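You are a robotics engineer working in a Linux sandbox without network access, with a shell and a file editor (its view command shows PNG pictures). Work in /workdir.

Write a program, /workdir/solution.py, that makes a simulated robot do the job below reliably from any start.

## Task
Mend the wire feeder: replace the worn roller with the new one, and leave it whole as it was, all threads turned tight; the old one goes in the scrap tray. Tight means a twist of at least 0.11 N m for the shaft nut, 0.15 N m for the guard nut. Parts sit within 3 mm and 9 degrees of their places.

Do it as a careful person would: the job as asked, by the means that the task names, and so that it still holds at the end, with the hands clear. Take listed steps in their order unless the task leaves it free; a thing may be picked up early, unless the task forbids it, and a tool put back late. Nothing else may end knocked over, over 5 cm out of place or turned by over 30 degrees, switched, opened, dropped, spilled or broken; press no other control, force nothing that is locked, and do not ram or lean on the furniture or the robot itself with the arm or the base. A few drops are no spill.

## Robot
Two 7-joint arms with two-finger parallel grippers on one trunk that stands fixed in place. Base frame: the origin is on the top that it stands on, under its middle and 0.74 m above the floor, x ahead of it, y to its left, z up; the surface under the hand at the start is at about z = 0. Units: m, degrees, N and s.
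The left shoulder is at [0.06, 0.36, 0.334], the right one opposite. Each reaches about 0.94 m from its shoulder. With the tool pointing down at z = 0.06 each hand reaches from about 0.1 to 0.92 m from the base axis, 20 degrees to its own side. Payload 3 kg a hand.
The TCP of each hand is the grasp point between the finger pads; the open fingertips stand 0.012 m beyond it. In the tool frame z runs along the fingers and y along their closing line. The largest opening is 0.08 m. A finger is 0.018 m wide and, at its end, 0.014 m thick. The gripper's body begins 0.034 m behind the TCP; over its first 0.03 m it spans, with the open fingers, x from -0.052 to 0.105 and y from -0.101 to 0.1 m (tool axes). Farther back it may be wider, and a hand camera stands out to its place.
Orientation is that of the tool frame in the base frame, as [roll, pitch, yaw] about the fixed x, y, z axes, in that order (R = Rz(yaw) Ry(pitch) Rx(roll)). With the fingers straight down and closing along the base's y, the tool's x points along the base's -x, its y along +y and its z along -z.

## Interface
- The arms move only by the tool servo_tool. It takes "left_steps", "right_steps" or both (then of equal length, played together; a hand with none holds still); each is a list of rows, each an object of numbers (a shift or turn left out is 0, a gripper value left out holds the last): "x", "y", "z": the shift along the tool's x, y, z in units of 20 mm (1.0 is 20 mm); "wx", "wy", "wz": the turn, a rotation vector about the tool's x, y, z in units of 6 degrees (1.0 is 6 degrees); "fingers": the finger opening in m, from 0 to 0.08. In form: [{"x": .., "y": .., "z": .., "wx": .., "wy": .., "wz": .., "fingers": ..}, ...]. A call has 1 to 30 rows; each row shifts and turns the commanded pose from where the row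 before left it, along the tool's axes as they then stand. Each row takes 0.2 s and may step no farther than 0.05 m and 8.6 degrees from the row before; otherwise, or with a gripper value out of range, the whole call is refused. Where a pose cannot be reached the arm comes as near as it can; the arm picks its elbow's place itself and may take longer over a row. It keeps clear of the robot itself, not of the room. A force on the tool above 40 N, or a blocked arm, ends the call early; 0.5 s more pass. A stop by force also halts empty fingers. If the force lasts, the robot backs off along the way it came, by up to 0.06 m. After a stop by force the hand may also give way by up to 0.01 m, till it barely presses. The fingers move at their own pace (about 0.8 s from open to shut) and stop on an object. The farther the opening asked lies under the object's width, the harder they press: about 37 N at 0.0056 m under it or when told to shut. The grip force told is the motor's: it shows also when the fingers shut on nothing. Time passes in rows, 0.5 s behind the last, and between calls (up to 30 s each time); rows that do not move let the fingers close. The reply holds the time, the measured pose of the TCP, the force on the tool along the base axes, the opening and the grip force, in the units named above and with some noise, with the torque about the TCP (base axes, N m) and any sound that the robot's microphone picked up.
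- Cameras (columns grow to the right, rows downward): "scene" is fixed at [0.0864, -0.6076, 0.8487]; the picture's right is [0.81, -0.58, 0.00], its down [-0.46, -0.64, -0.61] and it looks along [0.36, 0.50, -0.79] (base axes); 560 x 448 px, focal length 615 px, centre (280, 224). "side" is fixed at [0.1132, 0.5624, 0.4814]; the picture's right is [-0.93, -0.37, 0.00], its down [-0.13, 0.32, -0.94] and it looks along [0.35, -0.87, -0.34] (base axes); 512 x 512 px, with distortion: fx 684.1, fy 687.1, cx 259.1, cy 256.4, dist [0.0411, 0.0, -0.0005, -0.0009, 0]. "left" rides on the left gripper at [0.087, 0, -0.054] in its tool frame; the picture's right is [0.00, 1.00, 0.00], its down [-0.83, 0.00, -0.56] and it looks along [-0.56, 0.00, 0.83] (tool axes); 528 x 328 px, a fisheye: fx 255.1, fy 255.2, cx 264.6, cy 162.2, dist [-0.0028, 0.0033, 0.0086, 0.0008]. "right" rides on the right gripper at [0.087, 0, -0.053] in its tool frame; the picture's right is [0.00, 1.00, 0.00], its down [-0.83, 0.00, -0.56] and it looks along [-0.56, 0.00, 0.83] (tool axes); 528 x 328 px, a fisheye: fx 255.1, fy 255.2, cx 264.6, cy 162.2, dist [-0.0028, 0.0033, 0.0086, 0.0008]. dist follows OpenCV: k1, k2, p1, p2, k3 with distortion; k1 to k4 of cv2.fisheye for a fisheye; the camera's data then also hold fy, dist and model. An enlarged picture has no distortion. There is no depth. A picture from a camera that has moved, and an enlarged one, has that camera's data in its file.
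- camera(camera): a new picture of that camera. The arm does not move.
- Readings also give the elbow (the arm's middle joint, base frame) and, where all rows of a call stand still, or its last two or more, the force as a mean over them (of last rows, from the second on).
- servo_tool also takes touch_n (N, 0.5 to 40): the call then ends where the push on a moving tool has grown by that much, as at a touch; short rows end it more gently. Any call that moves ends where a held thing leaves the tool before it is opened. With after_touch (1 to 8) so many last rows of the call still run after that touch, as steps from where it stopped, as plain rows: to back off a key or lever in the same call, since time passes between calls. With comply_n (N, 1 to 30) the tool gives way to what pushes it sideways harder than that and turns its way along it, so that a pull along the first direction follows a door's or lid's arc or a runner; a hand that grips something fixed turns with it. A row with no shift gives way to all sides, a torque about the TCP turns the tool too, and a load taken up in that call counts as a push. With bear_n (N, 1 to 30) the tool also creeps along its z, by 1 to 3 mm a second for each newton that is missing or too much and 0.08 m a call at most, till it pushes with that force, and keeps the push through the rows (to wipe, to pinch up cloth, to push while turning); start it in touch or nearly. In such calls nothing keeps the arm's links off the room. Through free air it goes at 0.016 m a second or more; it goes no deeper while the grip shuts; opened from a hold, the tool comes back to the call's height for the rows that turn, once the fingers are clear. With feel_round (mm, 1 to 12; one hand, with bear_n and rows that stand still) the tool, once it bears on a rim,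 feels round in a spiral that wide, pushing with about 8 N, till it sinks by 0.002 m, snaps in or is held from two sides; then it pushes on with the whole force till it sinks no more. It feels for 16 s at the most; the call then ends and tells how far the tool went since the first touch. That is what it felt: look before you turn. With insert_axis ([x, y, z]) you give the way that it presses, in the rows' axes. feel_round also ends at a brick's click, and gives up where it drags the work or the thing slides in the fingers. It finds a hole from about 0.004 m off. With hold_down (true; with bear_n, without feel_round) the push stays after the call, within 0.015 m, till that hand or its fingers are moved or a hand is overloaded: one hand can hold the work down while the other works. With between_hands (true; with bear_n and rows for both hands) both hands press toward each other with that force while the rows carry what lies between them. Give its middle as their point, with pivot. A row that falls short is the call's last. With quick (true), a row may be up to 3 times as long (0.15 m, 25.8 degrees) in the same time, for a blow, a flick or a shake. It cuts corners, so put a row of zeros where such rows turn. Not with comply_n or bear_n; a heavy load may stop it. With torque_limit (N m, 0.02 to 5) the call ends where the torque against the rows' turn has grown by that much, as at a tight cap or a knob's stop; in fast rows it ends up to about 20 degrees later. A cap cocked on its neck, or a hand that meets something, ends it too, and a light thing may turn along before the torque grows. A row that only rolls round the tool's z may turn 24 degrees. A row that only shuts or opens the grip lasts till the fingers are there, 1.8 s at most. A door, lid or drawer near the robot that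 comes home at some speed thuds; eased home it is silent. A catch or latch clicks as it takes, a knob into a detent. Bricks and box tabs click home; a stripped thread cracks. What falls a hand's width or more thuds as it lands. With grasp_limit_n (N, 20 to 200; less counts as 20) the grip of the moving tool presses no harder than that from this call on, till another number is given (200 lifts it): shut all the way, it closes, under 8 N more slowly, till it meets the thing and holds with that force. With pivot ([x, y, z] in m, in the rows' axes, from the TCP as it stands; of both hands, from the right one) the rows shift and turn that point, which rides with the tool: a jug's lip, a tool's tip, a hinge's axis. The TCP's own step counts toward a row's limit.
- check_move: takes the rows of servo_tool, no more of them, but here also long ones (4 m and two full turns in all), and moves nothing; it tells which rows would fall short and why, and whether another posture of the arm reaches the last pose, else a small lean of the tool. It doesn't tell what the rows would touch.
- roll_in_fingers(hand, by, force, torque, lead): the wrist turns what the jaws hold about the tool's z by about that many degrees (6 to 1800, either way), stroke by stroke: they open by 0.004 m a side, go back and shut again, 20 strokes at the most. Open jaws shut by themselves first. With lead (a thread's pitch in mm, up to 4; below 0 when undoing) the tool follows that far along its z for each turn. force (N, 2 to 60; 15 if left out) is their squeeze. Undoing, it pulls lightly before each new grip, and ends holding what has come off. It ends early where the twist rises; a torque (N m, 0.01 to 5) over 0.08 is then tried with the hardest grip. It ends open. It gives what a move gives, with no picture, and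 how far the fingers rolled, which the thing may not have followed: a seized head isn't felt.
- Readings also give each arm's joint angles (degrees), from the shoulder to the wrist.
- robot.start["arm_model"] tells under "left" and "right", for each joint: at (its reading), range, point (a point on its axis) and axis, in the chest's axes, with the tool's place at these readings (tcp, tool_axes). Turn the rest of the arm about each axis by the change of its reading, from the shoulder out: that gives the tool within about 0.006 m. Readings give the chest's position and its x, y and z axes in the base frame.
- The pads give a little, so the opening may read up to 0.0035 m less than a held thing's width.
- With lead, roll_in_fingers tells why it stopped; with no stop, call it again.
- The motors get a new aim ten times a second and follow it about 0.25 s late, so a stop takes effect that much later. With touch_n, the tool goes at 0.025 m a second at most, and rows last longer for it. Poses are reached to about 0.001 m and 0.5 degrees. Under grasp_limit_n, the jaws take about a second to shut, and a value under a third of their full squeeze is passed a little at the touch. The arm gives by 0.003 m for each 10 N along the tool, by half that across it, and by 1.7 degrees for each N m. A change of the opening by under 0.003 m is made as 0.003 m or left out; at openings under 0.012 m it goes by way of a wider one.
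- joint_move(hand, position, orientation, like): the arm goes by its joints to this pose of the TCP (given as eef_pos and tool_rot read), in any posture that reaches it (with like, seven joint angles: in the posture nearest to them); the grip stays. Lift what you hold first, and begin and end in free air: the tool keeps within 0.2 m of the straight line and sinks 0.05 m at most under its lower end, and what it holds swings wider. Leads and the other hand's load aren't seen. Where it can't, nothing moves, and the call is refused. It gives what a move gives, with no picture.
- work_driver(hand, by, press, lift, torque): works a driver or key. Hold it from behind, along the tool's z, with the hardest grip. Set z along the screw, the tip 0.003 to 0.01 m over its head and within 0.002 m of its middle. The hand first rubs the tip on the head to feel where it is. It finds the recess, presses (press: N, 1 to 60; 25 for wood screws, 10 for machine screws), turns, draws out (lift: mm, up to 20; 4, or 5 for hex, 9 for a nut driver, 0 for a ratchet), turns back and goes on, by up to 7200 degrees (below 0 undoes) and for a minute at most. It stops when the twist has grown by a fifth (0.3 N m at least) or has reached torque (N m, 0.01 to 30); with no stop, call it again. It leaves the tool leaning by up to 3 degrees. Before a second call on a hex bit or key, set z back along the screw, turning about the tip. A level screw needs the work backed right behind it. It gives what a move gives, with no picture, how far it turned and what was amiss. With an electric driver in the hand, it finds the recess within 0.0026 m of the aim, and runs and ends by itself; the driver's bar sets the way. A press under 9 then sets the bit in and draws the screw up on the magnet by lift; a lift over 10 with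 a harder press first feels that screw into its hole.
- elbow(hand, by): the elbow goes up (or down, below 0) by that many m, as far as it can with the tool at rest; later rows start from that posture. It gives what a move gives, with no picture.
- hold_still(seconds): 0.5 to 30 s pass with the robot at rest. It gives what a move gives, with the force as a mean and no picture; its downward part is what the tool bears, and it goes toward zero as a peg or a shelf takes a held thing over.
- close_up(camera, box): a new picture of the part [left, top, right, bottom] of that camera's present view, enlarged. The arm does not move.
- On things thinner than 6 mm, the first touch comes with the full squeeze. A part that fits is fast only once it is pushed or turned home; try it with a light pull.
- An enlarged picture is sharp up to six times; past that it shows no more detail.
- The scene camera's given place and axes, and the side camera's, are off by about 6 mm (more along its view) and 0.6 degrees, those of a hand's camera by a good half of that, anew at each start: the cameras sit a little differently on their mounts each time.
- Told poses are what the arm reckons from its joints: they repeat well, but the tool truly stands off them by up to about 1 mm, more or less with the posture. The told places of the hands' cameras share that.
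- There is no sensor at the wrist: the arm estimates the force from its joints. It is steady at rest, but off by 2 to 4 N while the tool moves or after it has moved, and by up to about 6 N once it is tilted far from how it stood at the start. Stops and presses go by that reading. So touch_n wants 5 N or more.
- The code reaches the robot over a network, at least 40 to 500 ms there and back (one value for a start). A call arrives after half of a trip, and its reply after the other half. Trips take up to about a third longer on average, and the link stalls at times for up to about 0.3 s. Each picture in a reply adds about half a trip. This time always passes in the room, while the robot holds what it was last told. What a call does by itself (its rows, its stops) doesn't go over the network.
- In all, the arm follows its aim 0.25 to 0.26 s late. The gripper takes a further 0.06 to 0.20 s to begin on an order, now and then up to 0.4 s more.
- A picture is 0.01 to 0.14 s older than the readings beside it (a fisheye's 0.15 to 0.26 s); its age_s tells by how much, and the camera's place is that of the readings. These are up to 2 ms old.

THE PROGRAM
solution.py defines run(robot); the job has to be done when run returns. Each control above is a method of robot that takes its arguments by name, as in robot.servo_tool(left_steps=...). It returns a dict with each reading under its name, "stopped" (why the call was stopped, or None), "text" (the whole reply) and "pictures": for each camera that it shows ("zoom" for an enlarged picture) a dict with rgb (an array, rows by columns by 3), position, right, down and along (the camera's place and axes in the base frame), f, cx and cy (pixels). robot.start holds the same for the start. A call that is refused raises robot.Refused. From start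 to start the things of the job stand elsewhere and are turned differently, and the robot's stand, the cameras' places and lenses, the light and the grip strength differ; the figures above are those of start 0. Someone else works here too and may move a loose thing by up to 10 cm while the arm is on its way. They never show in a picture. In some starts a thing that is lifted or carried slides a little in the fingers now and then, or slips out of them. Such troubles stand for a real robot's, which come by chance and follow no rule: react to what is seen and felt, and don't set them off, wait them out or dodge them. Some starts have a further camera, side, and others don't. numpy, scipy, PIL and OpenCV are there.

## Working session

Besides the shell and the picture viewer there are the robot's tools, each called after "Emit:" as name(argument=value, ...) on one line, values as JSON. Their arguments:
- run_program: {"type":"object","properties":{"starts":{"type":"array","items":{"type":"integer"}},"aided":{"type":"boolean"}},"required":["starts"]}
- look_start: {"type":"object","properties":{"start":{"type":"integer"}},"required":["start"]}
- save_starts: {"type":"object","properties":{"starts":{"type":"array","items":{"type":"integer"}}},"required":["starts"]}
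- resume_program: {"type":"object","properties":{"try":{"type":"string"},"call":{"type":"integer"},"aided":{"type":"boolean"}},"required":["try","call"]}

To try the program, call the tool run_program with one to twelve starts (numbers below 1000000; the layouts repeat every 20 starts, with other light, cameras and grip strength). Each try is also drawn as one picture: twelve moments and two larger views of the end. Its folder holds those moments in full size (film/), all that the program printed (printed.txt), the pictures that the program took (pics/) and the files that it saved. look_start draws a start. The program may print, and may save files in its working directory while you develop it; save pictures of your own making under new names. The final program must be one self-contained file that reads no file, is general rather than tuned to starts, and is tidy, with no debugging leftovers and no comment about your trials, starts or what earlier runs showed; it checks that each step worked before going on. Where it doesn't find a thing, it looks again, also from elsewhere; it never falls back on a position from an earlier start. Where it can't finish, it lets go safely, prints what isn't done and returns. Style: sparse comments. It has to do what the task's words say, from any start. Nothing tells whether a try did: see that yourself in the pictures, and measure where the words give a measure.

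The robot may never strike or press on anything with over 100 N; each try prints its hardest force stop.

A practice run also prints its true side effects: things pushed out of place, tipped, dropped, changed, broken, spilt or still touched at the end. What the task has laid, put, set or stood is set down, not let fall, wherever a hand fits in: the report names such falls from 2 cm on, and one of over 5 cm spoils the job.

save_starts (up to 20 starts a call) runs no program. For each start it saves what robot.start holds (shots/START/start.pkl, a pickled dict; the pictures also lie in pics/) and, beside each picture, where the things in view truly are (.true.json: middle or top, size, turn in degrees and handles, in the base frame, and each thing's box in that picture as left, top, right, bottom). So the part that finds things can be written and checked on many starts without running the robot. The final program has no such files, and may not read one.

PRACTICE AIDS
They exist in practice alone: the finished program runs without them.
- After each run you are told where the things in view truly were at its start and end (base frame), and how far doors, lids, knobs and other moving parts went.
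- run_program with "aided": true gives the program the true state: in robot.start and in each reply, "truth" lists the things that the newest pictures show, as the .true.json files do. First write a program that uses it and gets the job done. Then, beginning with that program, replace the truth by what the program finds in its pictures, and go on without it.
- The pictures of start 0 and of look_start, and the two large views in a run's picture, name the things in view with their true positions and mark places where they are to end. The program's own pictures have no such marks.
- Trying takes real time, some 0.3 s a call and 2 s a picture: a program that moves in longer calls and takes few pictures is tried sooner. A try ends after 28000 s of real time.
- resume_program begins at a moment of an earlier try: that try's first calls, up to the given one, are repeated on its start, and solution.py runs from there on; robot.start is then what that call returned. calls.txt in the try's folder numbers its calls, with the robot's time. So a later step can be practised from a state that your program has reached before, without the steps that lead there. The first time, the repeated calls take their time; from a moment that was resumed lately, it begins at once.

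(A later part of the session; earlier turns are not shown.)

```bash
cd /workdir; for d in runs/011*; do echo $d; cat $d/log.txt | sed 's/, /,/g' | cut -c1-330; done
```

```text
runs/011_start1
  STOP 23.1 stopped in row 4 (left hand): the force on the tool passed its limit at 40 N (the readings are from after the stop); the commanded pose is now the measured one 0.0348 35.1 [ 0.1903 -0.0608  0.0468] [ 0.19  -0.061  0.037] 0 ['stops so far: 1,the hardest at 40 N','stopped in row 4 (left hand): the force on the tool pas
0 23.1 [1,0,10]/0 [0,1,10]/0 [0,0,10]/0 [0,0,10]/0 [0,0,10]/0 [0,0,10]/0
   lies [ 0.19  -0.061  0.008] 0
  NEW MOVED 0.06 [ 0.19  -0.061  0.008] [ 0.185 -0.069  0.008] None
  NEW MOVED 0.17 [ 0.185 -0.069  0.008] [ 0.141 -0.131  0.008] None
3 51.1 [-1,0,8]/0 [-1,0,9]/0 [0,0,9]/0 [0,0,8]/0 [0,0,9]/0 [0,-1,8]/0
  STOP 77.2 stopped in row 4 (left hand): the force on the tool passed its limit at 40 N (the readings are from after the stop); the commanded pose is now the measured one 0.0348 35.1 [ 0.1895 -0.0615  0.0463] [ 0.189 -0.061  0.038] 0 ['stops so far: 2,the hardest at 40 N','stopped in row 4 (left hand): the force on the tool pas
4 77.2 [0,0,8]/0 [0,0,8]/0 [0,0,8]/0 [0,0,8]/0 [0,0,9]/0 [0,-1,8]/0
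   lies [ 0.19  -0.061  0.008] 0
5 100.3 [1,0,9]/0 [0,0,9]/0 [1,0,9]/0 [0,0,9]/0 [1,0,8]/1 [1,0,9]/0
  STOP 126.2 stopped in row 4 (left hand): the force on the tool passed its limit at 40 N (the readings are from after the stop); the commanded pose is now the measured one 0.0348 34.7 [ 0.1897 -0.0616  0.0475] [ 0.19  -0.061  0.04 ] 1 ['stops so far: 3,the hardest at 40 N','stopped in row 4 (left hand): the force on the tool pa
6 126.2 [0,-1,8]/0 [0,0,8]/0 [0,0,7]/0 [0,0,8]/0 [0,1,8]/0 [1,0,7]/1
   lies [ 0.19  -0.062  0.008] 0
runs/011_start10
0 23.7 [1,0,9]/0 [0,0,9]/0 [1,-1,9]/0 [2,0,9]/0 [2,-1,9]/0 [1,0,9]/0
1 46.9 [-1,-1,10]/0 [-1,-1,10]/0 [-1,0,9]/0 [-1,-1,9]/0 [0,0,9]/0 [0,0,10]/0
2 70.0 [0,-1,9]/0 [0,0,9]/0 [-1,-1,9]/0 [0,0,9]/0 [0,-1,10]/0 [0,0,9]/0
3 94.6 [0,-1,9]/0 [0,0,10]/0 [-1,0,9]/0 [-1,-1,10]/0 [0,0,10]/0 [0,0,9]/0
4 118.8 [0,0,8]/0 [0,-1,8]/0 [0,-1,9]/0 [0,-1,8]/0 [0,0,9]/0 [-1,-1,8]/0
5 143.0 [-1,0,8]/0 [-1,0,9]/0 [-1,0,9]/0 [-1,-1,9]/0 [0,0,9]/0 [0,0,9]/0
6 169.1 [0,-1,9]/0 [0,-1,9]/0 [0,0,9]/0 [0,0,9]/0 [1,-1,9]/0 [0,-1,9]/0
runs/011_start11
  STOP 24.0 stopped in row 4 (left hand): the force on the tool passed its limit at 40 N (the readings are from after the stop); the commanded pose is now the measured one 0.0374 38.0 [ 0.1905 -0.0606  0.0557] [ 0.19  -0.061  0.047] 0 ['stops so far: 1,the hardest at 40 N','stopped in row 4 (left hand): the force on the tool pas
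0 24.0 [0,0,9]/0 [-1,0,9]/0 [-1,-1,9]/0 [0,-1,9]/0 [0,0,9]/0 [0,-1,9]/0
   lies [ 0.191 -0.061  0.008] 0
1 46.8 [0,0,8]/0 [0,1,8]/0 [1,0,8]/1 [0,-1,8]/1 [1,0,8]/1 [0,1,8]/1
  STOP 74.2 stopped in row 4 (left hand): the force on the tool passed its limit at 42 N (the readings are from after the stop); the commanded pose is now the measured one 0.0374 37.9 [ 0.1905 -0.0618  0.0551] [ 0.19  -0.061  0.047] 1 ['stops so far: 2,the hardest at 42 N','stopped in row 4 (left hand): the force on the tool pas
2 74.2 [0,0,8]/0 [0,0,8]/0 [0,-1,8]/0 [0,0,8]/0 [0,0,8]/0 [1,-1,8]/1
   lies [ 0.191 -0.061  0.008] 0
3 98.2 [1,0,8]/0 [1,0,8]/0 [0,0,8]/0 [1,-1,8]/0 [1,0,8]/0 [1,-1,8]/0
  STOP 125.5 stopped in row 4 (left hand): the force on the tool passed its limit at 48 N (the readings are from after the stop); the commanded pose is now the measured one 0.0374 37.5 [ 0.1899 -0.0605  0.0534] [ 0.19  -0.06   0.045] 2 ['stops so far: 4,the hardest at 48 N','stopped in row 4 (left hand): the force on the tool pa
4 125.5 [0,0,8]/0 [1,1,8]/0 [1,0,9]/0 [1,0,9]/0 [0,0,8]/0 [1,0,8]/2
   lies [ 0.201 -0.063  0.008] 0
5 148.8 [-1,0,8]/0 [-1,0,7]/0 [-2,0,8]/1 [-1,0,8]/1 [-1,0,8]/1 [-1,0,8]/1
  STOP 175.8 stopped in row 4 (left hand): the force on the tool passed its limit at 40 N (the readings are from after the stop); the commanded pose is now the measured one 0.0367 37.8 [ 0.1863 -0.06    0.048 ] [ 0.186 -0.06   0.04 ] 2 ['stops so far: 5,the hardest at 48 N','stopped in row 4 (left hand): the force on the tool pa
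6 175.8 [0,0,8]/0 [0,0,9]/0 [0,0,8]/0 [0,-1,8]/0 [0,0,9]/0 [0,-1,8]/2
   lies [ 0.187 -0.06   0.008] 0
runs/011_start13
0 24.3 [0,0,9]/0 [-1,0,9]/0 [-1,0,8]/0 [0,0,8]/0 [0,0,9]/0 [0,0,9]/0
1 49.5 [-1,0,9]/0 [0,0,8]/0 [0,0,9]/0 [0,0,9]/0 [0,0,9]/0 [0,0,9]/0
2 76.3 [0,0,8]/0 [0,0,8]/0 [0,0,9]/0 [0,1,8]/0 [0,0,9]/0 [0,0,9]/0
3 104.8 [0,0,9]/0 [0,0,9]/0 [0,0,8]/0 [-1,0,9]/0 [0,0,8]/0 [-1,0,8]/0
4 132.7 [1,0,8]/0 [0,1,8]/0 [0,1,8]/0 [1,0,8]/0 [0,0,8]/0 [1,0,9]/0
5 158.8 [-1,0,8]/0 [0,0,9]/0 [0,0,8]/0 [-1,0,8]/0 [0,0,8]/0 [0,0,9]/0
6 187.8 [0,0,9]/0 [0,1,8]/0 [0,0,9]/0 [0,0,8]/0 [-1,1,9]/0 [0,0,8]/0
runs/011_start14
  STOP 16.1 stopped in row 2 (left hand): the held thing left the tool; the commanded pose is now the measured one 0.0 18.1 [ 0.2696 -0.1934  0.0812] [ 0.272 -0.206  0.008] 0 ['stopped in row 2 (left hand): the held thing left the tool; the commanded pose is now the measured one']
0 16.1 [-2,-13,73]/0
   lies [ 0.272 -0.206  0.008] 0
1 38.7 [0,0,10]/0 [0,0,9]/0 [0,0,9]/0 [0,0,10]/0 [0,1,10]/0 [0,0,10]/0
2 64.5 [0,0,9]/0 [0,0,9]/0 [-1,0,8]/0 [0,0,9]/0 [0,0,9]/0 [0,0,9]/0
  STOP 82.4 stopped in row 2 (left hand): the held thing left the tool; the commanded pose is now the measured one 0.0 25.7 [ 0.1909 -0.0596  0.1593] [ 0.178 -0.048  0.008] 0 ['stopped in row 2 (left hand): the held thing left the tool; the commanded pose is now the measured one']
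3 82.4 [0,0,8]/0 [12,-13,151]/0
   lies [ 0.178 -0.048  0.008] 0
  NEW MOVED 0.06 [ 0.178 -0.048  0.008] [0.231 0.016 0.008] None
  NEW MOVED 0.17 [0.231 0.016 0.008] [0.237 0.023 0.008] None
6 113.9 [0,0,8]/0 [0,0,9]/0 [1,1,9]/0 [1,1,9]/0 [0,0,9]/0 [0,0,9]/0
runs/011_start15
  NEW MOVED 0.06 [ 0.202 -0.248  0.008] [ 0.168 -0.231  0.008] None
  NEW MOVED 0.17 [ 0.168 -0.231  0.008] [ 0.146 -0.22   0.008] None
  STOP 18.8 None 0.0 28.7 [ 0.198  -0.2456  0.1638] [ 0.146 -0.22   0.008] 0 []
2 18.8 [25,-52,156]/0
   lies [ 0.146 -0.22   0.008] 0
  STOP 26.3 None 0.0 27.2 [ 0.198  -0.2456  0.1636] [ 0.146 -0.22   0.008] 0 []
3 26.3 [25,-52,156]/0
   lies [ 0.146 -0.22   0.008] 0
  STOP 33.7 None 0.0 28.5 [ 0.1979 -0.2456  0.1635] [ 0.146 -0.22   0.008] 0 []
4 33.7 [25,-52,156]/0
   lies [ 0.146 -0.22   0.008] 0
  STOP 41.2 None 0.0 28.3 [ 0.1978 -0.2455  0.1637] [ 0.146 -0.22   0.008] 0 []
5 41.2 [25,-52,156]/0
   lies [ 0.146 -0.22   0.008] 0
  STOP 48.5 None 0.0 20.3 [ 0.1978 -0.2455  0.1636] [ 0.146 -0.22   0.008] 0 []
6 48.5 [25,-52,156]/0
   lies [ 0.146 -0.22   0.008] 0
runs/011_start17
0 24.5 [1,1,9]/0 [0,1,10]/0 [1,0,9]/0 [1,0,10]/0 [1,0,10]/0 [1,0,10]/0
1 47.9 [-1,0,8]/0 [-1,0,8]/0 [-1,1,8]/0 [0,0,8]/0 [-1,0,9]/0 [-1,0,9]/0
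2 71.1 [0,0,9]/0 [0,0,9]/0 [1,0,9]/0 [0,0,9]/0 [1,1,9]/0 [0,1,9]/0
3 96.9 [0,0,9]/0 [0,0,9]/0 [-1,1,8]/0 [0,0,8]/0 [-1,0,10]/0 [-1,1,9]/0
4 123.0 [0,0,9]/0 [-1,0,9]/0 [0,0,9]/0 [0,0,9]/0 [0,1,10]/0 [0,0,10]/0
5 148.6 [-1,1,8]/0 [0,0,9]/0 [1,0,8]/0 [0,0,9]/0 [0,0,8]/0 [0,0,9]/0
  STOP 167.0 stopped in row 1 (left hand): the held thing left the tool; the commanded pose is now the measured one 0.0 20.2 [0.1798 0.0205 0.1122] [0.18  0.019 0.008] 0 ['stopped in row 1 (left hand): the held thing left the tool; the commanded pose is now the measured one']
6 167.0 [0,0,9]/0 [-1,0,104]/0
   lies [0.18  0.019 0.008] 0
runs/011_start3
  NEW MOVED 0.06 [ 0.383 -0.279  0.008] [ 0.383 -0.279  0.008] stopped in row 2 (left hand): the force on the tool passed its limit at 40 N (the readings are from after the stop); the commanded pose is now the measured one
  NEW MOVED 0.06 [ 0.383 -0.279  0.008] [ 0.383 -0.279  0.008] stopped in row 2 (left hand): the force on the tool passed its limit at 40 N (the readings are from after the stop); the commanded pose is now the measured one
  NEW MOVED 0.06 [ 0.383 -0.279  0.008] [ 0.383 -0.279  0.008] stopped in row 2 (left hand): the force on the tool passed its limit at 40 N (the readings are from after the stop); the commanded pose is now the measured one
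  NEW MOVED 0.06 [ 0.383 -0.279  0.008] [ 0.383 -0.279  0.008] stopped in row 2 (left hand): the force on the tool passed its limit at 40 N (the readings are from after the stop); the commanded pose is now the measured one
  NEW MOVED 0.06 [ 0.383 -0.279  0.008] [ 0.383 -0.279  0.008] stopped in row 2 (left hand): the force on the tool passed its limit at 40 N (the readings are from after the stop); the commanded pose is now the measured one
  NEW MOVED 0.06 [ 0.383 -0.279  0.008] [ 0.383 -0.279  0.008] stopped in row 2 (left hand): the force on the tool passed its limit at 40 N (the readings are from after the stop); the commanded pose is now the measured one
  NEW MOVED 0.06 [ 0.383 -0.279  0.008] [ 0.383 -0.279  0.008] stopped in row 2 (left hand): the force on the tool passed its limit at 40 N (the readings are from after the stop); the commanded pose is now the measured one
runs/011_start30
0 24.1 [0,0,10]/0 [1,-1,10]/0 [-1,0,10]/0 [-1,1,10]/0 [0,1,10]/0 [0,1,10]/0
1 47.6 [1,1,8]/0 [1,0,9]/0 [0,0,8]/0 [1,1,8]/0 [1,0,9]/0 [1,1,8]/0
2 71.0 [0,0,8]/0 [1,0,8]/0 [1,0,8]/0 [0,0,9]/0 [1,0,8]/0 [0,0,9]/0
3 95.4 [0,1,9]/0 [0,0,8]/0 [0,0,9]/0 [0,1,9]/0 [0,0,9]/0 [0,0,8]/0
4 122.4 [1,1,10]/0 [0,0,10]/0 [1,1,10]/0 [0,0,10]/0 [0,0,9]/0 [1,0,9]/0
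5 148.5 [-1,1,9]/0 [-1,0,9]/0 [-1,1,9]/0 [-1,1,8]/0 [-1,0,9]/0 [-1,0,9]/0
6 173.8 [-1,1,9]/0 [-1,0,8]/0 [-1,1,9]/0 [0,1,8]/0 [0,0,9]/0 [-1,0,9]/0
runs/011_start5
0 19.7 [0,0,9]/0 [0,1,10]/0 [1,1,10]/0 [1,1,9]/0 [0,0,9]/0 [1,0,9]/0
1 43.3 [1,0,8]/0 [1,0,8]/0 [1,0,8]/0 [1,1,8]/0 [0,0,8]/0 [1,0,8]/0
2 65.0 [0,1,8]/0 [-1,0,8]/0 [0,0,9]/0 [0,1,8]/0 [1,0,9]/0 [0,1,9]/0
  STOP 79.4 stopped in row 2 (left hand): the held thing left the tool; the commanded pose is now the measured one 0.0 22.7 [ 0.1903 -0.0606  0.08  ] [ 0.195 -0.062  0.008] 0 ['stopped in row 2 (left hand): the held thing left the tool; the commanded pose is now the measured one']
3 79.4 [-2,5,72]/0
   lies [ 0.195 -0.062  0.008] 0
  STOP 90.0 stopped in row 2 (left hand): the held thing left the tool; the commanded pose is now the measured one 0.0 23.2 [ 0.1954 -0.0612  0.0801] [ 0.196 -0.066  0.008] 0 ['stopped in row 2 (left hand): the held thing left the tool; the commanded pose is now the measured one']
4 90.0 [-5,1,72]/0
   lies [ 0.196 -0.066  0.008] 0
5 108.5 [0,1,8]/0 [0,0,9]/0 [0,1,9]/0 [1,1,9]/0 [0,0,8]/0 [-1,0,8]/0
6 132.9 [-1,0,9]/0 [-1,0,8]/0 [0,1,9]/0 [0,0,9]/0 [0,1,9]/0 [0,1,9]/0
runs/011_start50
0 22.9 [0,0,9]/0 [0,0,10]/0 [-1,0,9]/0 [-1,0,10]/0 [-1,0,10]/0 [-1,-1,10]/0
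1 45.3 [0,1,9]/0 [0,0,8]/0 [0,0,8]/0 [0,0,8]/0 [1,0,8]/0 [0,0,8]/0
2 67.9 [-1,0,9]/0 [-1,0,9]/0 [-1,0,9]/0 [-1,0,8]/0 [-1,0,9]/0 [-1,0,9]/0
3 90.9 [0,1,9]/0 [0,0,9]/0 [-1,0,8]/0 [0,1,8]/0 [0,0,9]/0 [-1,0,8]/0
4 114.2 [0,0,8]/0 [0,0,8]/0 [0,0,8]/0 [1,0,9]/0 [1,0,8]/0 [1,0,9]/0
5 138.9 [0,1,8]/0 [1,0,9]/0 [1,1,8]/0 [1,1,8]/0 [1,0,9]/0 [1,0,9]/0
6 165.3 [0,0,8]/0 [0,0,8]/0 [1,0,8]/0 [0,1,8]/0 [0,0,8]/0 [0,0,8]/0
runs/011_start8
0 22.4 [0,0,8]/0 [0,0,9]/0 [-1,0,9]/0 [-1,0,9]/0 [-1,0,8]/0 [-1,0,9]/0
1 46.6 [-1,0,9]/0 [-1,0,9]/0 [-1,0,9]/0 [-2,0,9]/0 [-1,0,9]/0 [-1,0,9]/0
2 69.7 [1,0,10]/0 [0,-1,10]/0 [0,0,10]/0 [1,0,9]/0 [0,0,9]/0 [0,0,10]/0
  NEW MOVED 0.06 [ 0.19  -0.059  0.008] [ 0.221 -0.111  0.008] None
  NEW MOVED 0.17 [ 0.221 -0.111  0.008] [ 0.224 -0.116  0.008] None
5 101.3 [0,0,9]/0 [0,0,9]/0 [0,0,9]/0 [0,0,9]/0 [0,-1,9]/0 [-1,0,9]/0
6 126.0 [0,0,8]/0 [1,-1,9]/0 [1,-1,9]/0 [1,-1,9]/0 [1,0,9]/0 [1,0,9]/0
```

```bash
cd /workdir && ls -la . dev runs | head -100 && cat dev/lib.py && cat dev/kin.py && cat dev/mk.sh
```

```text
.:
total 5764
drwxr-xr-x  7 agent agent    4096 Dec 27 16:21 .
drwxr-xr-x 22 root  root     4096 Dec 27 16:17 ..
drwxr-xr-x  2 agent agent    4096 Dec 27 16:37 dev
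-rw-r--r--  1 agent agent     498 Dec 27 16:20 lst.py
-rw-r--r--  1 agent agent 3371841 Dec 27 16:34 m1.png
-rw-r--r--  1 agent agent 2482880 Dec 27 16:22 m2.png
drwxr-xr-x  2 agent agent    4096 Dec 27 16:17 pics
drwxr-xr-x 34 agent agent    4096 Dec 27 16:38 runs
drwxr-xr-x 22 agent agent    4096 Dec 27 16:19 shots
-rw-r--r--  1 agent agent    7587 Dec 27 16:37 solution.py
drwxr-xr-x  3 agent agent    4096 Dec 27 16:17 start0

dev:
total 32
drwxr-xr-x 2 agent agent 4096 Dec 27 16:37 .
drwxr-xr-x 7 agent agent 4096 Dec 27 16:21 ..
-rw-r--r-- 1 agent agent 2533 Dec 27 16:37 e1.py
-rw-r--r-- 1 agent agent 3183 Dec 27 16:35 kin.py
-rw-r--r-- 1 agent agent 4689 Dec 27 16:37 lib.py
-rw-r--r-- 1 agent agent  366 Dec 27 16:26 mk.sh
-rw-r--r-- 1 agent agent  685 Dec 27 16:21 mont.py

runs:
total 136
drwxr-xr-x 34 agent agent 4096 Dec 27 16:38 .
drwxr-xr-x  7 agent agent 4096 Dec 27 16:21 ..
drwxr-xr-x  4 agent agent 4096 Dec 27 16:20 002_start0
drwxr-xr-x  4 agent agent 4096 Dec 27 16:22 003_start0
drwxr-xr-x  4 agent agent 4096 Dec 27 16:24 004_start0
drwxr-xr-x  4 agent agent 4096 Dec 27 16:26 005_start0
drwxr-xr-x  4 agent agent 4096 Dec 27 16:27 006_start0
drwxr-xr-x  4 agent agent 4096 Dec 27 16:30 007_start0
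drwxr-xr-x  4 agent agent 4096 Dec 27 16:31 008_start0
drwxr-xr-x  4 agent agent 4096 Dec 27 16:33 009_start0
drwxr-xr-x  4 agent agent 4096 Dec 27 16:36 010_start1
drwxr-xr-x  4 agent agent 4096 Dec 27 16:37 010_start10
drwxr-xr-x  4 agent agent 4096 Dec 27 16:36 010_start11
drwxr-xr-x  4 agent agent 4096 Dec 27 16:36 010_start13
drwxr-xr-x  4 agent agent 4096 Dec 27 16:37 010_start14
drwxr-xr-x  4 agent agent 4096 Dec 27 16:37 010_start2
drwxr-xr-x  4 agent agent 4096 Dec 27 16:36 010_start3
drwxr-xr-x  4 agent agent 4096 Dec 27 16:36 010_start5
drwxr-xr-x  4 agent agent 4096 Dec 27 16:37 010_start6
drwxr-xr-x  4 agent agent 4096 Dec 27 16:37 010_start7
drwxr-xr-x  4 agent agent 4096 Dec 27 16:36 010_start8
drwxr-xr-x  4 agent agent 4096 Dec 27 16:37 010_start9
drwxr-xr-x  4 agent agent 4096 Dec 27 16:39 011_start1
drwxr-xr-x  4 agent agent 4096 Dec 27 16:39 011_start10
drwxr-xr-x  4 agent agent 4096 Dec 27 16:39 011_start11
drwxr-xr-x  4 agent agent 4096 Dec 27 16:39 011_start13
drwxr-xr-x  4 agent agent 4096 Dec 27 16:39 011_start14
drwxr-xr-x  4 agent agent 4096 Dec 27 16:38 011_start15
drwxr-xr-x  4 agent agent 4096 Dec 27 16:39 011_start17
drwxr-xr-x  4 agent agent 4096 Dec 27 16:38 011_start3
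drwxr-xr-x  4 agent agent 4096 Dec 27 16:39 011_start30
drwxr-xr-x  4 agent agent 4096 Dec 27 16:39 011_start5
drwxr-xr-x  4 agent agent 4096 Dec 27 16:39 011_start50
drwxr-xr-x  4 agent agent 4096 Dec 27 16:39 011_start8
import numpy as np, cv2, pickle, time
from scipy.spatial.transform import Rotation as Rot

def rot_of(rpy): return Rot.from_euler('xyz', rpy, degrees=True).as_matrix()
DOWN = np.diag([-1.0, 1.0, -1.0])
def Rz(a): return Rot.from_euler('z', a, degrees=True).as_matrix()
def Ry(a): return Rot.from_euler('y', a, degrees=True).as_matrix()
def Rx(a): return Rot.from_euler('x', a, degrees=True).as_matrix()
def down(yaw=0.0, pitch=0.0): return Rz(yaw) @ Ry(pitch) @ DOWN
LOG=[]
class Arm:
    def __init__(s, robot, side):
        s.robot, s.side = robot, side
        s.take(robot.start); s.sync()
    def sync(s): s.cp, s.cR = s.p.copy(), s.R.copy()
    def take(s, r):
        s.r = r
        s.p = np.array(r[s.side+'_eef_pos'], float)
        s.R = rot_of(r[s.side+'_tool_rot'])
        s.F = np.array(r[s.side+'_ft_force'], float)
        s.T = np.array(r[s.side+'_wrist_torque'], float)
        s.w = r[s.side+'_grip_width']
        s.g = r[s.side+'_grasp_force']
        s.q = np.array(r[s.side+'_joint angles'], float)
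        return r
    def rows(s, p0, R0, p1, R1, step=0.04, turn=8.0):
        rv = Rot.from_matrix(R0.T @ R1).as_rotvec()
        d = np.asarray(p1) - p0
        n = int(max(1, np.ceil(np.linalg.norm(d)/step), np.ceil(np.degrees(np.linalg.norm(rv))/turn)))
        out = []
        for i in range(n):
            Ri = R0 @ Rot.from_rotvec(rv*i/n).as_matrix()
            t = Ri.T @ d / n / 0.02
            w = np.degrees(rv)/n/6
            out.append(dict(x=t[0], y=t[1], z=t[2], wx=w[0], wy=w[1], wz=w[2]))
        return [{k: float(v) for k, v in r.items()} for r in out]
    def servo(s, rows, **kw):
        return s.take(s.robot.servo_tool(**{s.side+'_steps': rows}, **kw))
    def go(s, p, R=None, step=0.04, turn=8.0, fingers=None, **kw):
        R = s.cR if R is None else R
        p = np.asarray(p, float)
        rows = s.rows(s.cp, s.cR, p, R, step, turn)
        if fingers is not None: rows[0]['fingers'] = fingers
        for i in range(0, len(rows), 30):
            r = s.servo(rows[i:i+30], **kw)
            if r['stopped']: break
        s.cp, s.cR = p, R
        if r['stopped']: s.sync()
        elif np.linalg.norm(s.p-p)>0.005:
            print('SHORT'); s.sync()
        return r
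    def show(s, tag=''):
        e=(s.p-s.cp)*1000; er=np.degrees(Rot.from_matrix(s.R@s.cR.T).as_rotvec())
        print(tag, 't', s.r['time'], 'p', s.p.round(4), 'err',e.round(1),er.round(1), 'yaw', round((s.r[s.side+'_tool_rot'][2]+360)%360-180,1), 'F', s.F, 'T', s.T, 'w', s.w, 'g', s.g, 'q', s.q.round(0), 'stop', s.r['stopped'])
    def extra(s):
        print('   ',[l for l in s.r['text'].split('\n') if not l.startswith(('left','right_','chest','time'))])
    def shot(s, tag, P=None, half=60, box=None):
        if box is None and P is not None:
            Rc=s.R@CAM_R; pic=dict(position=s.p+s.R@CAM_T,right=Rc[:,0],down=Rc[:,1],along=Rc[:,2],f=255.1,fy=255.2,cx=264.6,cy=162.2,dist=[-0.0028, 0.0033, 0.0086, 0.0008],model='fisheye')
            u,v=project(pic,np.asarray(P,float))[0]
            u=np.clip(u,half,528-half); v=np.clip(v,half,328-half)
            box=[float(u-half), float(v-half), float(u+half), float(v+half)]
        if box is None:
            r=s.robot.camera(camera=s.side); pic=r['pictures'][s.side]
        else:
            r=s.robot.close_up(camera=s.side,box=box); pic=r['pictures']['zoom']
        LOG.append(dict(tag=tag,pic=pic,p=s.p.copy(),R=s.R.copy(),w=s.w,q=s.q.copy(),truth=r.get('truth'),side=s.side))
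        pickle.dump(LOG,open('log.pkl','wb'))
        s.truth=r.get('truth')
        return pic
    def tr(s,*names):
        for t in s.r.get('truth') or []:
            if t['name'] in names: print('      ',t['name'],t['centre'],t['yaw'],t['tilt'],t['foot_top_z'])

CAM_T = np.array([0.087, 0, -0.0535])
CAM_A = np.array([-0.5613, 0, 0.8276])
CAM_R = np.array([[0,1,0],[-0.8276,0,-0.5613],CAM_A]).T
def project(pic, P):
    d = np.atleast_2d(P) - pic['position']
    x, y, z = d @ pic['right'], d @ pic['down'], d @ pic['along']
    if pic.get('model') == 'fisheye':
        r = np.hypot(x, y); th = np.arctan2(r, z); k = pic['dist']
        td = th*(1+k[0]*th**2+k[1]*th**4+k[2]*th**6+k[3]*th**8)
        s = td/np.maximum(r, 1e-9)
        return np.c_[pic['cx']+pic['f']*x*s, pic['cy']+pic['fy']*y*s]
    return np.c_[pic['cx']+pic['f']*x/z, pic['cy']+pic.get('fy',pic['f'])*y/z]
def view_pose(P, R, dist):
    return np.asarray(P) - R @ CAM_A*dist - R @ CAM_T
def zoom_at(robot, cam, pic, P, half):
    u, v = project(pic, np.asarray(P))[0]
    return robot.close_up(camera=cam, box=[float(u-half), float(v-half), float(u+half), float(v+half)])['pictures']['zoom']
HAND=[264-70,250-70,264+70,250+70]
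import numpy as np, pickle
from scipy.spatial.transform import Rotation as Rot
from scipy.optimize import least_squares
DOWN = np.diag([-1.0, 1.0, -1.0])
def Rz(a): return Rot.from_euler('z', a, degrees=True).as_matrix()
def Ry(a): return Rot.from_euler('y', a, degrees=True).as_matrix()
def down(yaw=0.0, pitch=0.0): return Rz(yaw) @ Ry(pitch) @ DOWN
class Kin:
    def __init__(s, start, side):
        m=start['arm_model'][side]
        s.at=np.radians(m['at']); s.lim=np.radians(m['range'])
        c=np.array(start['chest position']); A=np.array(start['chest axes']).T
        s.pt=c+np.array(m['point'])@A.T; s.ax=np.array(m['axis'])@A.T
        s.ax/=np.linalg.norm(s.ax,axis=1)[:,None]
        s.tcp=c+A@m['tcp']; s.R0=A@np.array(m['tool_axes']).T
    def fk(s,q):
        Rs=Rot.from_rotvec(s.ax*(q-s.at)[:,None]).as_matrix()
        R=np.eye(3); t=np.zeros(3); P=np.zeros((7,3)); A=np.zeros((7,3))
        for i in range(7):
            P[i]=R@s.pt[i]+t; A[i]=R@s.ax[i]
            R=R@Rs[i]; t=P[i]-R@s.pt[i]
        p=R@s.tcp+t
        return p,R@s.R0,np.vstack([np.cross(A,p-P).T,A.T]),P
    def ik(s,p,R,q0):
        q=q0.copy(); lo,hi=s.lim.T
        w=np.array([0.05,0.05,0.3,0,0.3,0,0])
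        for it in range(120):
            pp,RR,J,_=s.fk(q)
            e=np.r_[p-pp,Rot.from_matrix(R@RR.T).as_rotvec()]
            m=np.radians([25,20,25,20,25,25,30])
            over=np.maximum(0,q-(hi-m))-np.maximum(0,(lo+m)-q)
            k=w+30*(over!=0)
            g=w*q+30*over
            W=np.array([1e5]*3+[1e4]*3)
            dq=np.linalg.solve(J.T*W@J+np.diag(k+0.3),J.T@(W*e)-g)
            dq*=min(1,0.25/max(abs(dq).max(),1e-9))
            q=np.clip(q+dq,lo,hi)
            if abs(dq).max()<1e-3: break
        return q,np.linalg.norm(e[:3]),np.degrees(np.linalg.norm(e[3:])),np.degrees(np.minimum(q-lo,hi-q).min())
if __name__=='__main__':
    st=pickle.load(open('shots/0/start.pkl','rb'))
    np.set_printoptions(linewidth=200,suppress=True)
    K={s:Kin(st,s) for s in ('left','right')}
    print(K['right'].fk(np.radians([-46.4,-56.3,91.4,157.2,76.8,58.2,-109.4]))[0], '0.368 -0.1783 0.1182')
    for side,pts in [('right',[(0.368,-0.13,0.07,90),(0.318,-0.23,0.07,90),(0.345,-0.23,0.08,0),(0.395,-0.13,0.08,0),(0.202,-0.248,0.014,90),(0.266,-0.383,0.014,0),(0.247,-0.44,0.02,0),(0.22,-0.05,0.014,0),(0.22,0.05,0.014,90)]),
                     ('left',[(0.368,-0.13,0.07,-90),(0.368,-0.13,0.07,90),(0.318,-0.23,0.07,-90),(0.368,-0.278,0.12,-90),(0.395,-0.23,0.08,0),(0.395,-0.23,0.08,-180),(0.202,-0.248,0.014,-90),(0.266,-0.383,0.014,-90),(0.247,-0.44,0.02,-90),(0.43,-0.354,0.02,-90),(0.482,-0.386,0.02,-90),(0.22,-0.05,0.014,0),(0.22,0.05,0.014,-90)])]:
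        k=K[side]; sg=1 if side=='right' else -1
        for x,y,z,yaw in pts:
            az=np.degrees(np.arctan2(y-k.pt[0][1],x-k.pt[0][0]))
            for sw in (0,60,-60):
                q0=np.radians([sg*az-sw*0.8,10 if sw==0 else -20,sw,140,sw*0.5,40,sg*(az-yaw)])
                q,e,er,m=k.ik(np.array([x,y,z]),down(yaw),q0)
                print(side,(x,y,z,yaw),'r=%.3f'%np.hypot(y-k.pt[0][1],x-k.pt[0][0]),np.degrees(q).round(0),'e %.4f %.1f m %.0f'%(e,er,m),k.fk(q)[3][3].round(2))
python3 - <<'P' > solution.py
import pickle
print(open('dev/lib.py').read())
st=pickle.load(open('shots/0/start.pkl','rb'))
s={k:(v.tolist() if hasattr(v,'tolist') else v) for k,v in st['pictures']['side'].items() if k!='rgb'}
print('SIDE=pickle.dumps({k:(np.array(v) if isinstance(v,list) else v) for k,v in',repr(s),'.items()})')
print(open('dev/e1.py').read())
P
```

```bash
cd /workdir && cat dev/e1.py; cat lst.py; cat start0/pics/000_scene.true.json 2>/dev/null | head -100; ls shots/0 shots/0/pics
```

```text
def run(robot):
    f=open('log.txt','w')
    def P(*a): print(*a,file=f,flush=True)
    R = Arm(robot,'right'); L = Arm(robot,'left')
    T={}
    def upd(r):
        for t in r.get('truth') or []:
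            c=np.array(t.get('centre',t.get('top')))
            o=T.get(t['name'])
            if o is not None and t['name'] in('scrap tray','feeder leaflet') and np.linalg.norm(c-o['c'])>0.003: P('  MOVED',r.get('time'),t['name'],o['c'],c)
            t['c']=c; T[t['name']]=t
    upd(robot.start)
    R.go([0.30,-0.62,0.38]); upd(R.r)
    S=T['worn roller']['c']
    n0=T['new roller']['c']
    L.go([S[0],S[1],0.3],down(-90)); upd(L.r)
    robot.camera(camera='left')
    if np.linalg.norm(n0-T['new roller']['c'])>0.003: P('  NEW MOVED early',n0,T['new roller']['c'])
    spots=[np.array([0.19,-0.06,0]),np.array([0.18,0.02,0])]
    for k in range(7):
        c=T['new roller']['c']; yaw=-90
        if abs(c[0]-S[0]-0.012)<0.17 and c[1]>S[1]-0.12: yaw=0
        if abs(c[0]-S[0]-0.012)<0.12 and c[1]<S[1]-0.12 and c[1]>S[1]-0.19: yaw=-179
        if np.hypot(c[0]-0.06,c[1]-0.36)>0.79: P('far'); break
        ok=True
        for z in (0.17,0.10,0.06,0.017):
            L.go([c[0],c[1],z],down(yaw),fingers=0.06,**(dict(step=0.01,touch_n=8) if z<0.05 else {})); upd(L.r)
            c1=T['new roller']['c']
            if np.linalg.norm(c1-c)>0.003 or L.r['stopped']: P('  NEW MOVED',z,c,c1,L.r['stopped']); L.go([c[0],c[1],0.17]); ok=False; break
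        if not ok: continue
        if T['new roller']['tilt']>10: P('tilted',T['new roller']); break
        L.servo([{'fingers':0.0}],grasp_limit_n=40); upd(L.r)
        out=[]
        sp=spots[k%2]
        lost=False
        for p,y in [([c[0],c[1],0.08],yaw),([c[0],c[1],0.16],yaw),([S[0],S[1],0.16],-90),([S[0],S[1],0.145],-90),([sp[0],sp[1],0.16],-90),([sp[0],sp[1],0.03],-90)]:
            L.go(p,down(y)); upd(L.r); t=T['new roller']
            rel=L.R.T@(t['c']-L.p)*1000
            out.append('%s/%d'%(rel.round(0).astype(int).tolist(),t['tilt']))
            if L.r['stopped'] or L.w<0.03:
                P('  STOP',L.r['time'],L.r['stopped'],L.w,L.g,L.p,t['c'],t['tilt'],[l for l in L.r['text'].split('\n') if not l.startswith(('left','right_','chest','time'))]); lost=True; break
        P(k,L.r['time'],' '.join(out))
        if not lost: L.go([sp[0],sp[1],0.012],step=0.001,touch_n=5)
        L.servo([{'fingers':0.06}]); L.go([L.cp[0],L.cp[1],0.25]); upd(robot.camera(camera='left'))
        if lost: P('   lies',T['new roller']['c'],T['new roller']['tilt'])
import json,glob,pickle
for s in range(20):
    T={}
    for c in ['scene','right','left','side']:
        try:
            d=json.load(open(f'shots/{s}/pics/000_{c}.true.json'))
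        except: continue
        for t in d['things']: T.setdefault(t['name'],t)
    st=pickle.load(open(f'shots/{s}/start.pkl','rb'))
    print('==',s, list(st['pictures'].keys()), st['left_eef_pos'],st['right_eef_pos'])
    for n,t in T.items():
        print('   ',n,t.get('centre',t.get('top')),t['size'],t['yaw'])
shots/0:
pics
start.pkl

shots/0/pics:
000_left.json
000_left.png
000_left.true.json
000_right.json
000_right.png
000_right.true.json
000_scene.json
000_scene.png
000_scene.true.json
000_side.json
000_side.png
000_side.true.json
```

View /workdir/start0/pics/000_scene.png

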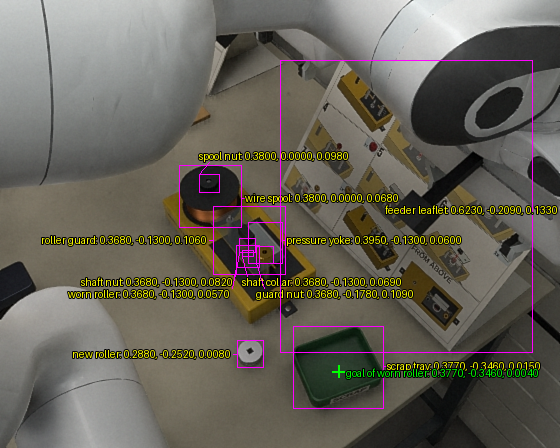

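```bash
cd /workdir && ls runs/002_start0/pics runs/003_start0/pics runs/005_start0 runs/009_start0; cat dev/mont.py; python3 - <<'P'
import pickle
for r in ['005','006','007','008','009']:
    try:
        L=pickle.load(open(f'runs/{r}_start0/log.pkl','rb'))
        print(r,[l['tag'] for l in L])
    except Exception as e: print(r,e)
P
cat shots/0/pics/000_scene.true.json | head -c 3000
```

```text
runs/002_start0/pics:
000_left.json
000_left.png
000_right.json
000_right.png
000_scene.json
000_scene.png
000_side.json
000_side.png
003_right.json
003_right.png
006_right.json
006_right.png
007_zoom.json
007_zoom.png
009_right.json
009_right.png
010_zoom.json
010_zoom.png
011_zoom.json
011_zoom.png
012_zoom.json
012_zoom.png
013_zoom.json
013_zoom.png
014_zoom.json
014_zoom.png
015_zoom.json
015_zoom.png
016_zoom.json
016_zoom.png

runs/003_start0/pics:
000_left.json
000_left.png
000_right.json
000_right.png
000_scene.json
000_scene.png
000_side.json
000_side.png
003_right.json
003_right.png
006_right.json
006_right.png
007_zoom.json
007_zoom.png
008_zoom.json
008_zoom.png
009_zoom.json
009_zoom.png
010_zoom.json
010_zoom.png
011_zoom.json
011_zoom.png
012_zoom.json
012_zoom.png
017_right.json
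017_right.png
018_zoom.json
018_zoom.png
023_right.json
023_right.png
024_zoom.json
024_zoom.png
029_right.json
029_right.png
030_zoom.json
030_zoom.png
035_right.json
035_right.png
036_zoom.json
036_zoom.png
041_right.json
041_right.png
042_zoom.json
042_zoom.png
047_right.json
047_right.png
048_zoom.json
048_zoom.png

runs/005_start0:
calls.txt
film
film.png
log.pkl
pics
printed.txt
solution.py

runs/009_start0:
calls.txt
film
film.png
log.pkl
pics
printed.txt
solution.py
import sys
from PIL import Image, ImageDraw
def mont(files,out,cols=3,scale=1.0):
    ims=[Image.open(f).convert('RGB') for f in files]
    ims=[i.resize((int(i.width*scale),int(i.height*scale)),Image.LANCZOS) for i in ims]
    w=max(i.width for i in ims);h=max(i.height for i in ims)
    rows=(len(ims)+cols-1)//cols
    W=Image.new('RGB',(w*cols,h*rows))
    for k,(i,f) in enumerate(zip(ims,files)):
        W.paste(i,(w*(k%cols),h*(k//cols)))
        ImageDraw.Draw(W).text((w*(k%cols)+3,h*(k//cols)+3),'/'.join(f.split('/')[-3:]).replace('/pics',''),fill=(0,255,255))
    W.save(out)
if __name__=='__main__':
    mont(sys.argv[4:],sys.argv[1],int(sys.argv[2]),float(sys.argv[3]))
005 ['gn0', 'gn1']
006 ['gn1', 'gn2']
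007 ['gn_table', 'guard0', 'guard1', 'guard2', 'guard_table', 'yoke0', 'yoke1']
008 ['yoke2', 'yoke_table', 'sn0', 'sn1']
009 ['sn2', 'sn3', 'sn_table', 'c1', 'c2', 'c3', 'c_table', 'w1']
{"time_s": 0.0, "things": [{"name": "new roller", "centre": [0.288, -0.252, 0.008], "size": [0.038, 0.038, 0.016], "yaw": 86.0, "tilt": 0, "foot_top_z": [0.0, 0.016], "box": [237, 340, 263, 367]}, {"name": "shaft collar", "centre": [0.368, -0.13, 0.069], "size": [0.016, 0.016, 0.008], "yaw": -90.0, "tilt": 0, "foot_top_z": [0.065, 0.073], "box": [242, 250, 253, 256]}, {"name": "pressure yoke", "centre": [0.395, -0.13, 0.06], "size": [0.07, 0.03, 0.03], "yaw": -90.0, "tilt": 0, "foot_top_z": [0.045, 0.076], "box": [248, 222, 282, 263]}, {"name": "roller guard", "centre": [0.368, -0.13, 0.106], "size": [0.12, 0.056, 0.022], "yaw": -90.0, "tilt": 0, "foot_top_z": [0.095, 0.117], "box": [213, 206, 285, 274]}, {"name": "shaft nut", "centre": [0.368, -0.13, 0.082], "size": [0.023, 0.023, 0.018], "yaw": -90.0, "tilt": 0, "foot_top_z": [0.073, 0.091], "box": [239, 238, 255, 252]}, {"name": "guard nut", "centre": [0.368, -0.178, 0.109], "size": [0.024, 0.024, 0.019], "yaw": -90.0, "tilt": 0, "foot_top_z": [0.099, 0.118], "box": [256, 246, 273, 263]}, {"name": "worn roller", "centre": [0.368, -0.13, 0.057], "size": [0.038, 0.038, 0.016], "yaw": -90.0, "tilt": 0, "foot_top_z": [0.049, 0.065], "box": [236, 245, 259, 267]}, {"name": "scrap", "top": [0.377, -0.346, 0.004], "size": [0.104, 0.084], "yaw": -15.0}, {"name": "spool nut", "centre": [0.38, 0.0, 0.098], "size": [0.031, 0.031, 0.015], "yaw": -90.0, "tilt": 0, "foot_top_z": [0.091, 0.106], "box": [199, 174, 219, 192]}, {"name": "wire spool", "centre": [0.38, 0.0, 0.068], "size": [0.097, 0.097, 0.045], "yaw": -90.0, "tilt": 0, "foot_top_z": [0.045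, 0.09], "box": [179, 165, 241, 227]}, {"name": "feeder leaflet", "centre": [0.623, -0.209, 0.133], "size": [0.42, 0.193, 0.265], "yaw": -88.0, "tilt": 0, "foot_top_z": [0.0, 0.265], "box": [280, 60, 532, 352]}, {"name": "scrap tray", "centre": [0.377, -0.346, 0.015], "size": [0.11, 0.09, 0.03], "yaw": -15.0, "tilt": 0, "foot_top_z": [0.0, 0.03], "box": [293, 326, 383, 408]}]}
```

```bash
cd /workdir && python3 dev/mont.py m1.png 3 0.9 runs/003_start0/pics/0{07,08,09,10,11,12,18,24,30,36,42,48}_zoom.png && python3 - <<'P'
import pickle,numpy as np,cv2
ims=[]
for r in ['005','006','007','008','009']:
    for l in pickle.load(open(f'runs/{r}_start0/log.pkl','rb')):
        im=cv2.resize(np.ascontiguousarray(l['pic']['rgb']),(400,400))
        cv2.putText(im,l['tag'],(5,20),0,0.6,(0,255,255),2); ims.append(im)
while len(ims)%5: ims.append(ims[0]*0)
W=np.vstack([np.hstack(ims[i:i+5]) for i in range(0,len(ims),5)])
cv2.imwrite('m2.png',W[...,::-1])
P
```

```text
(no output)
```

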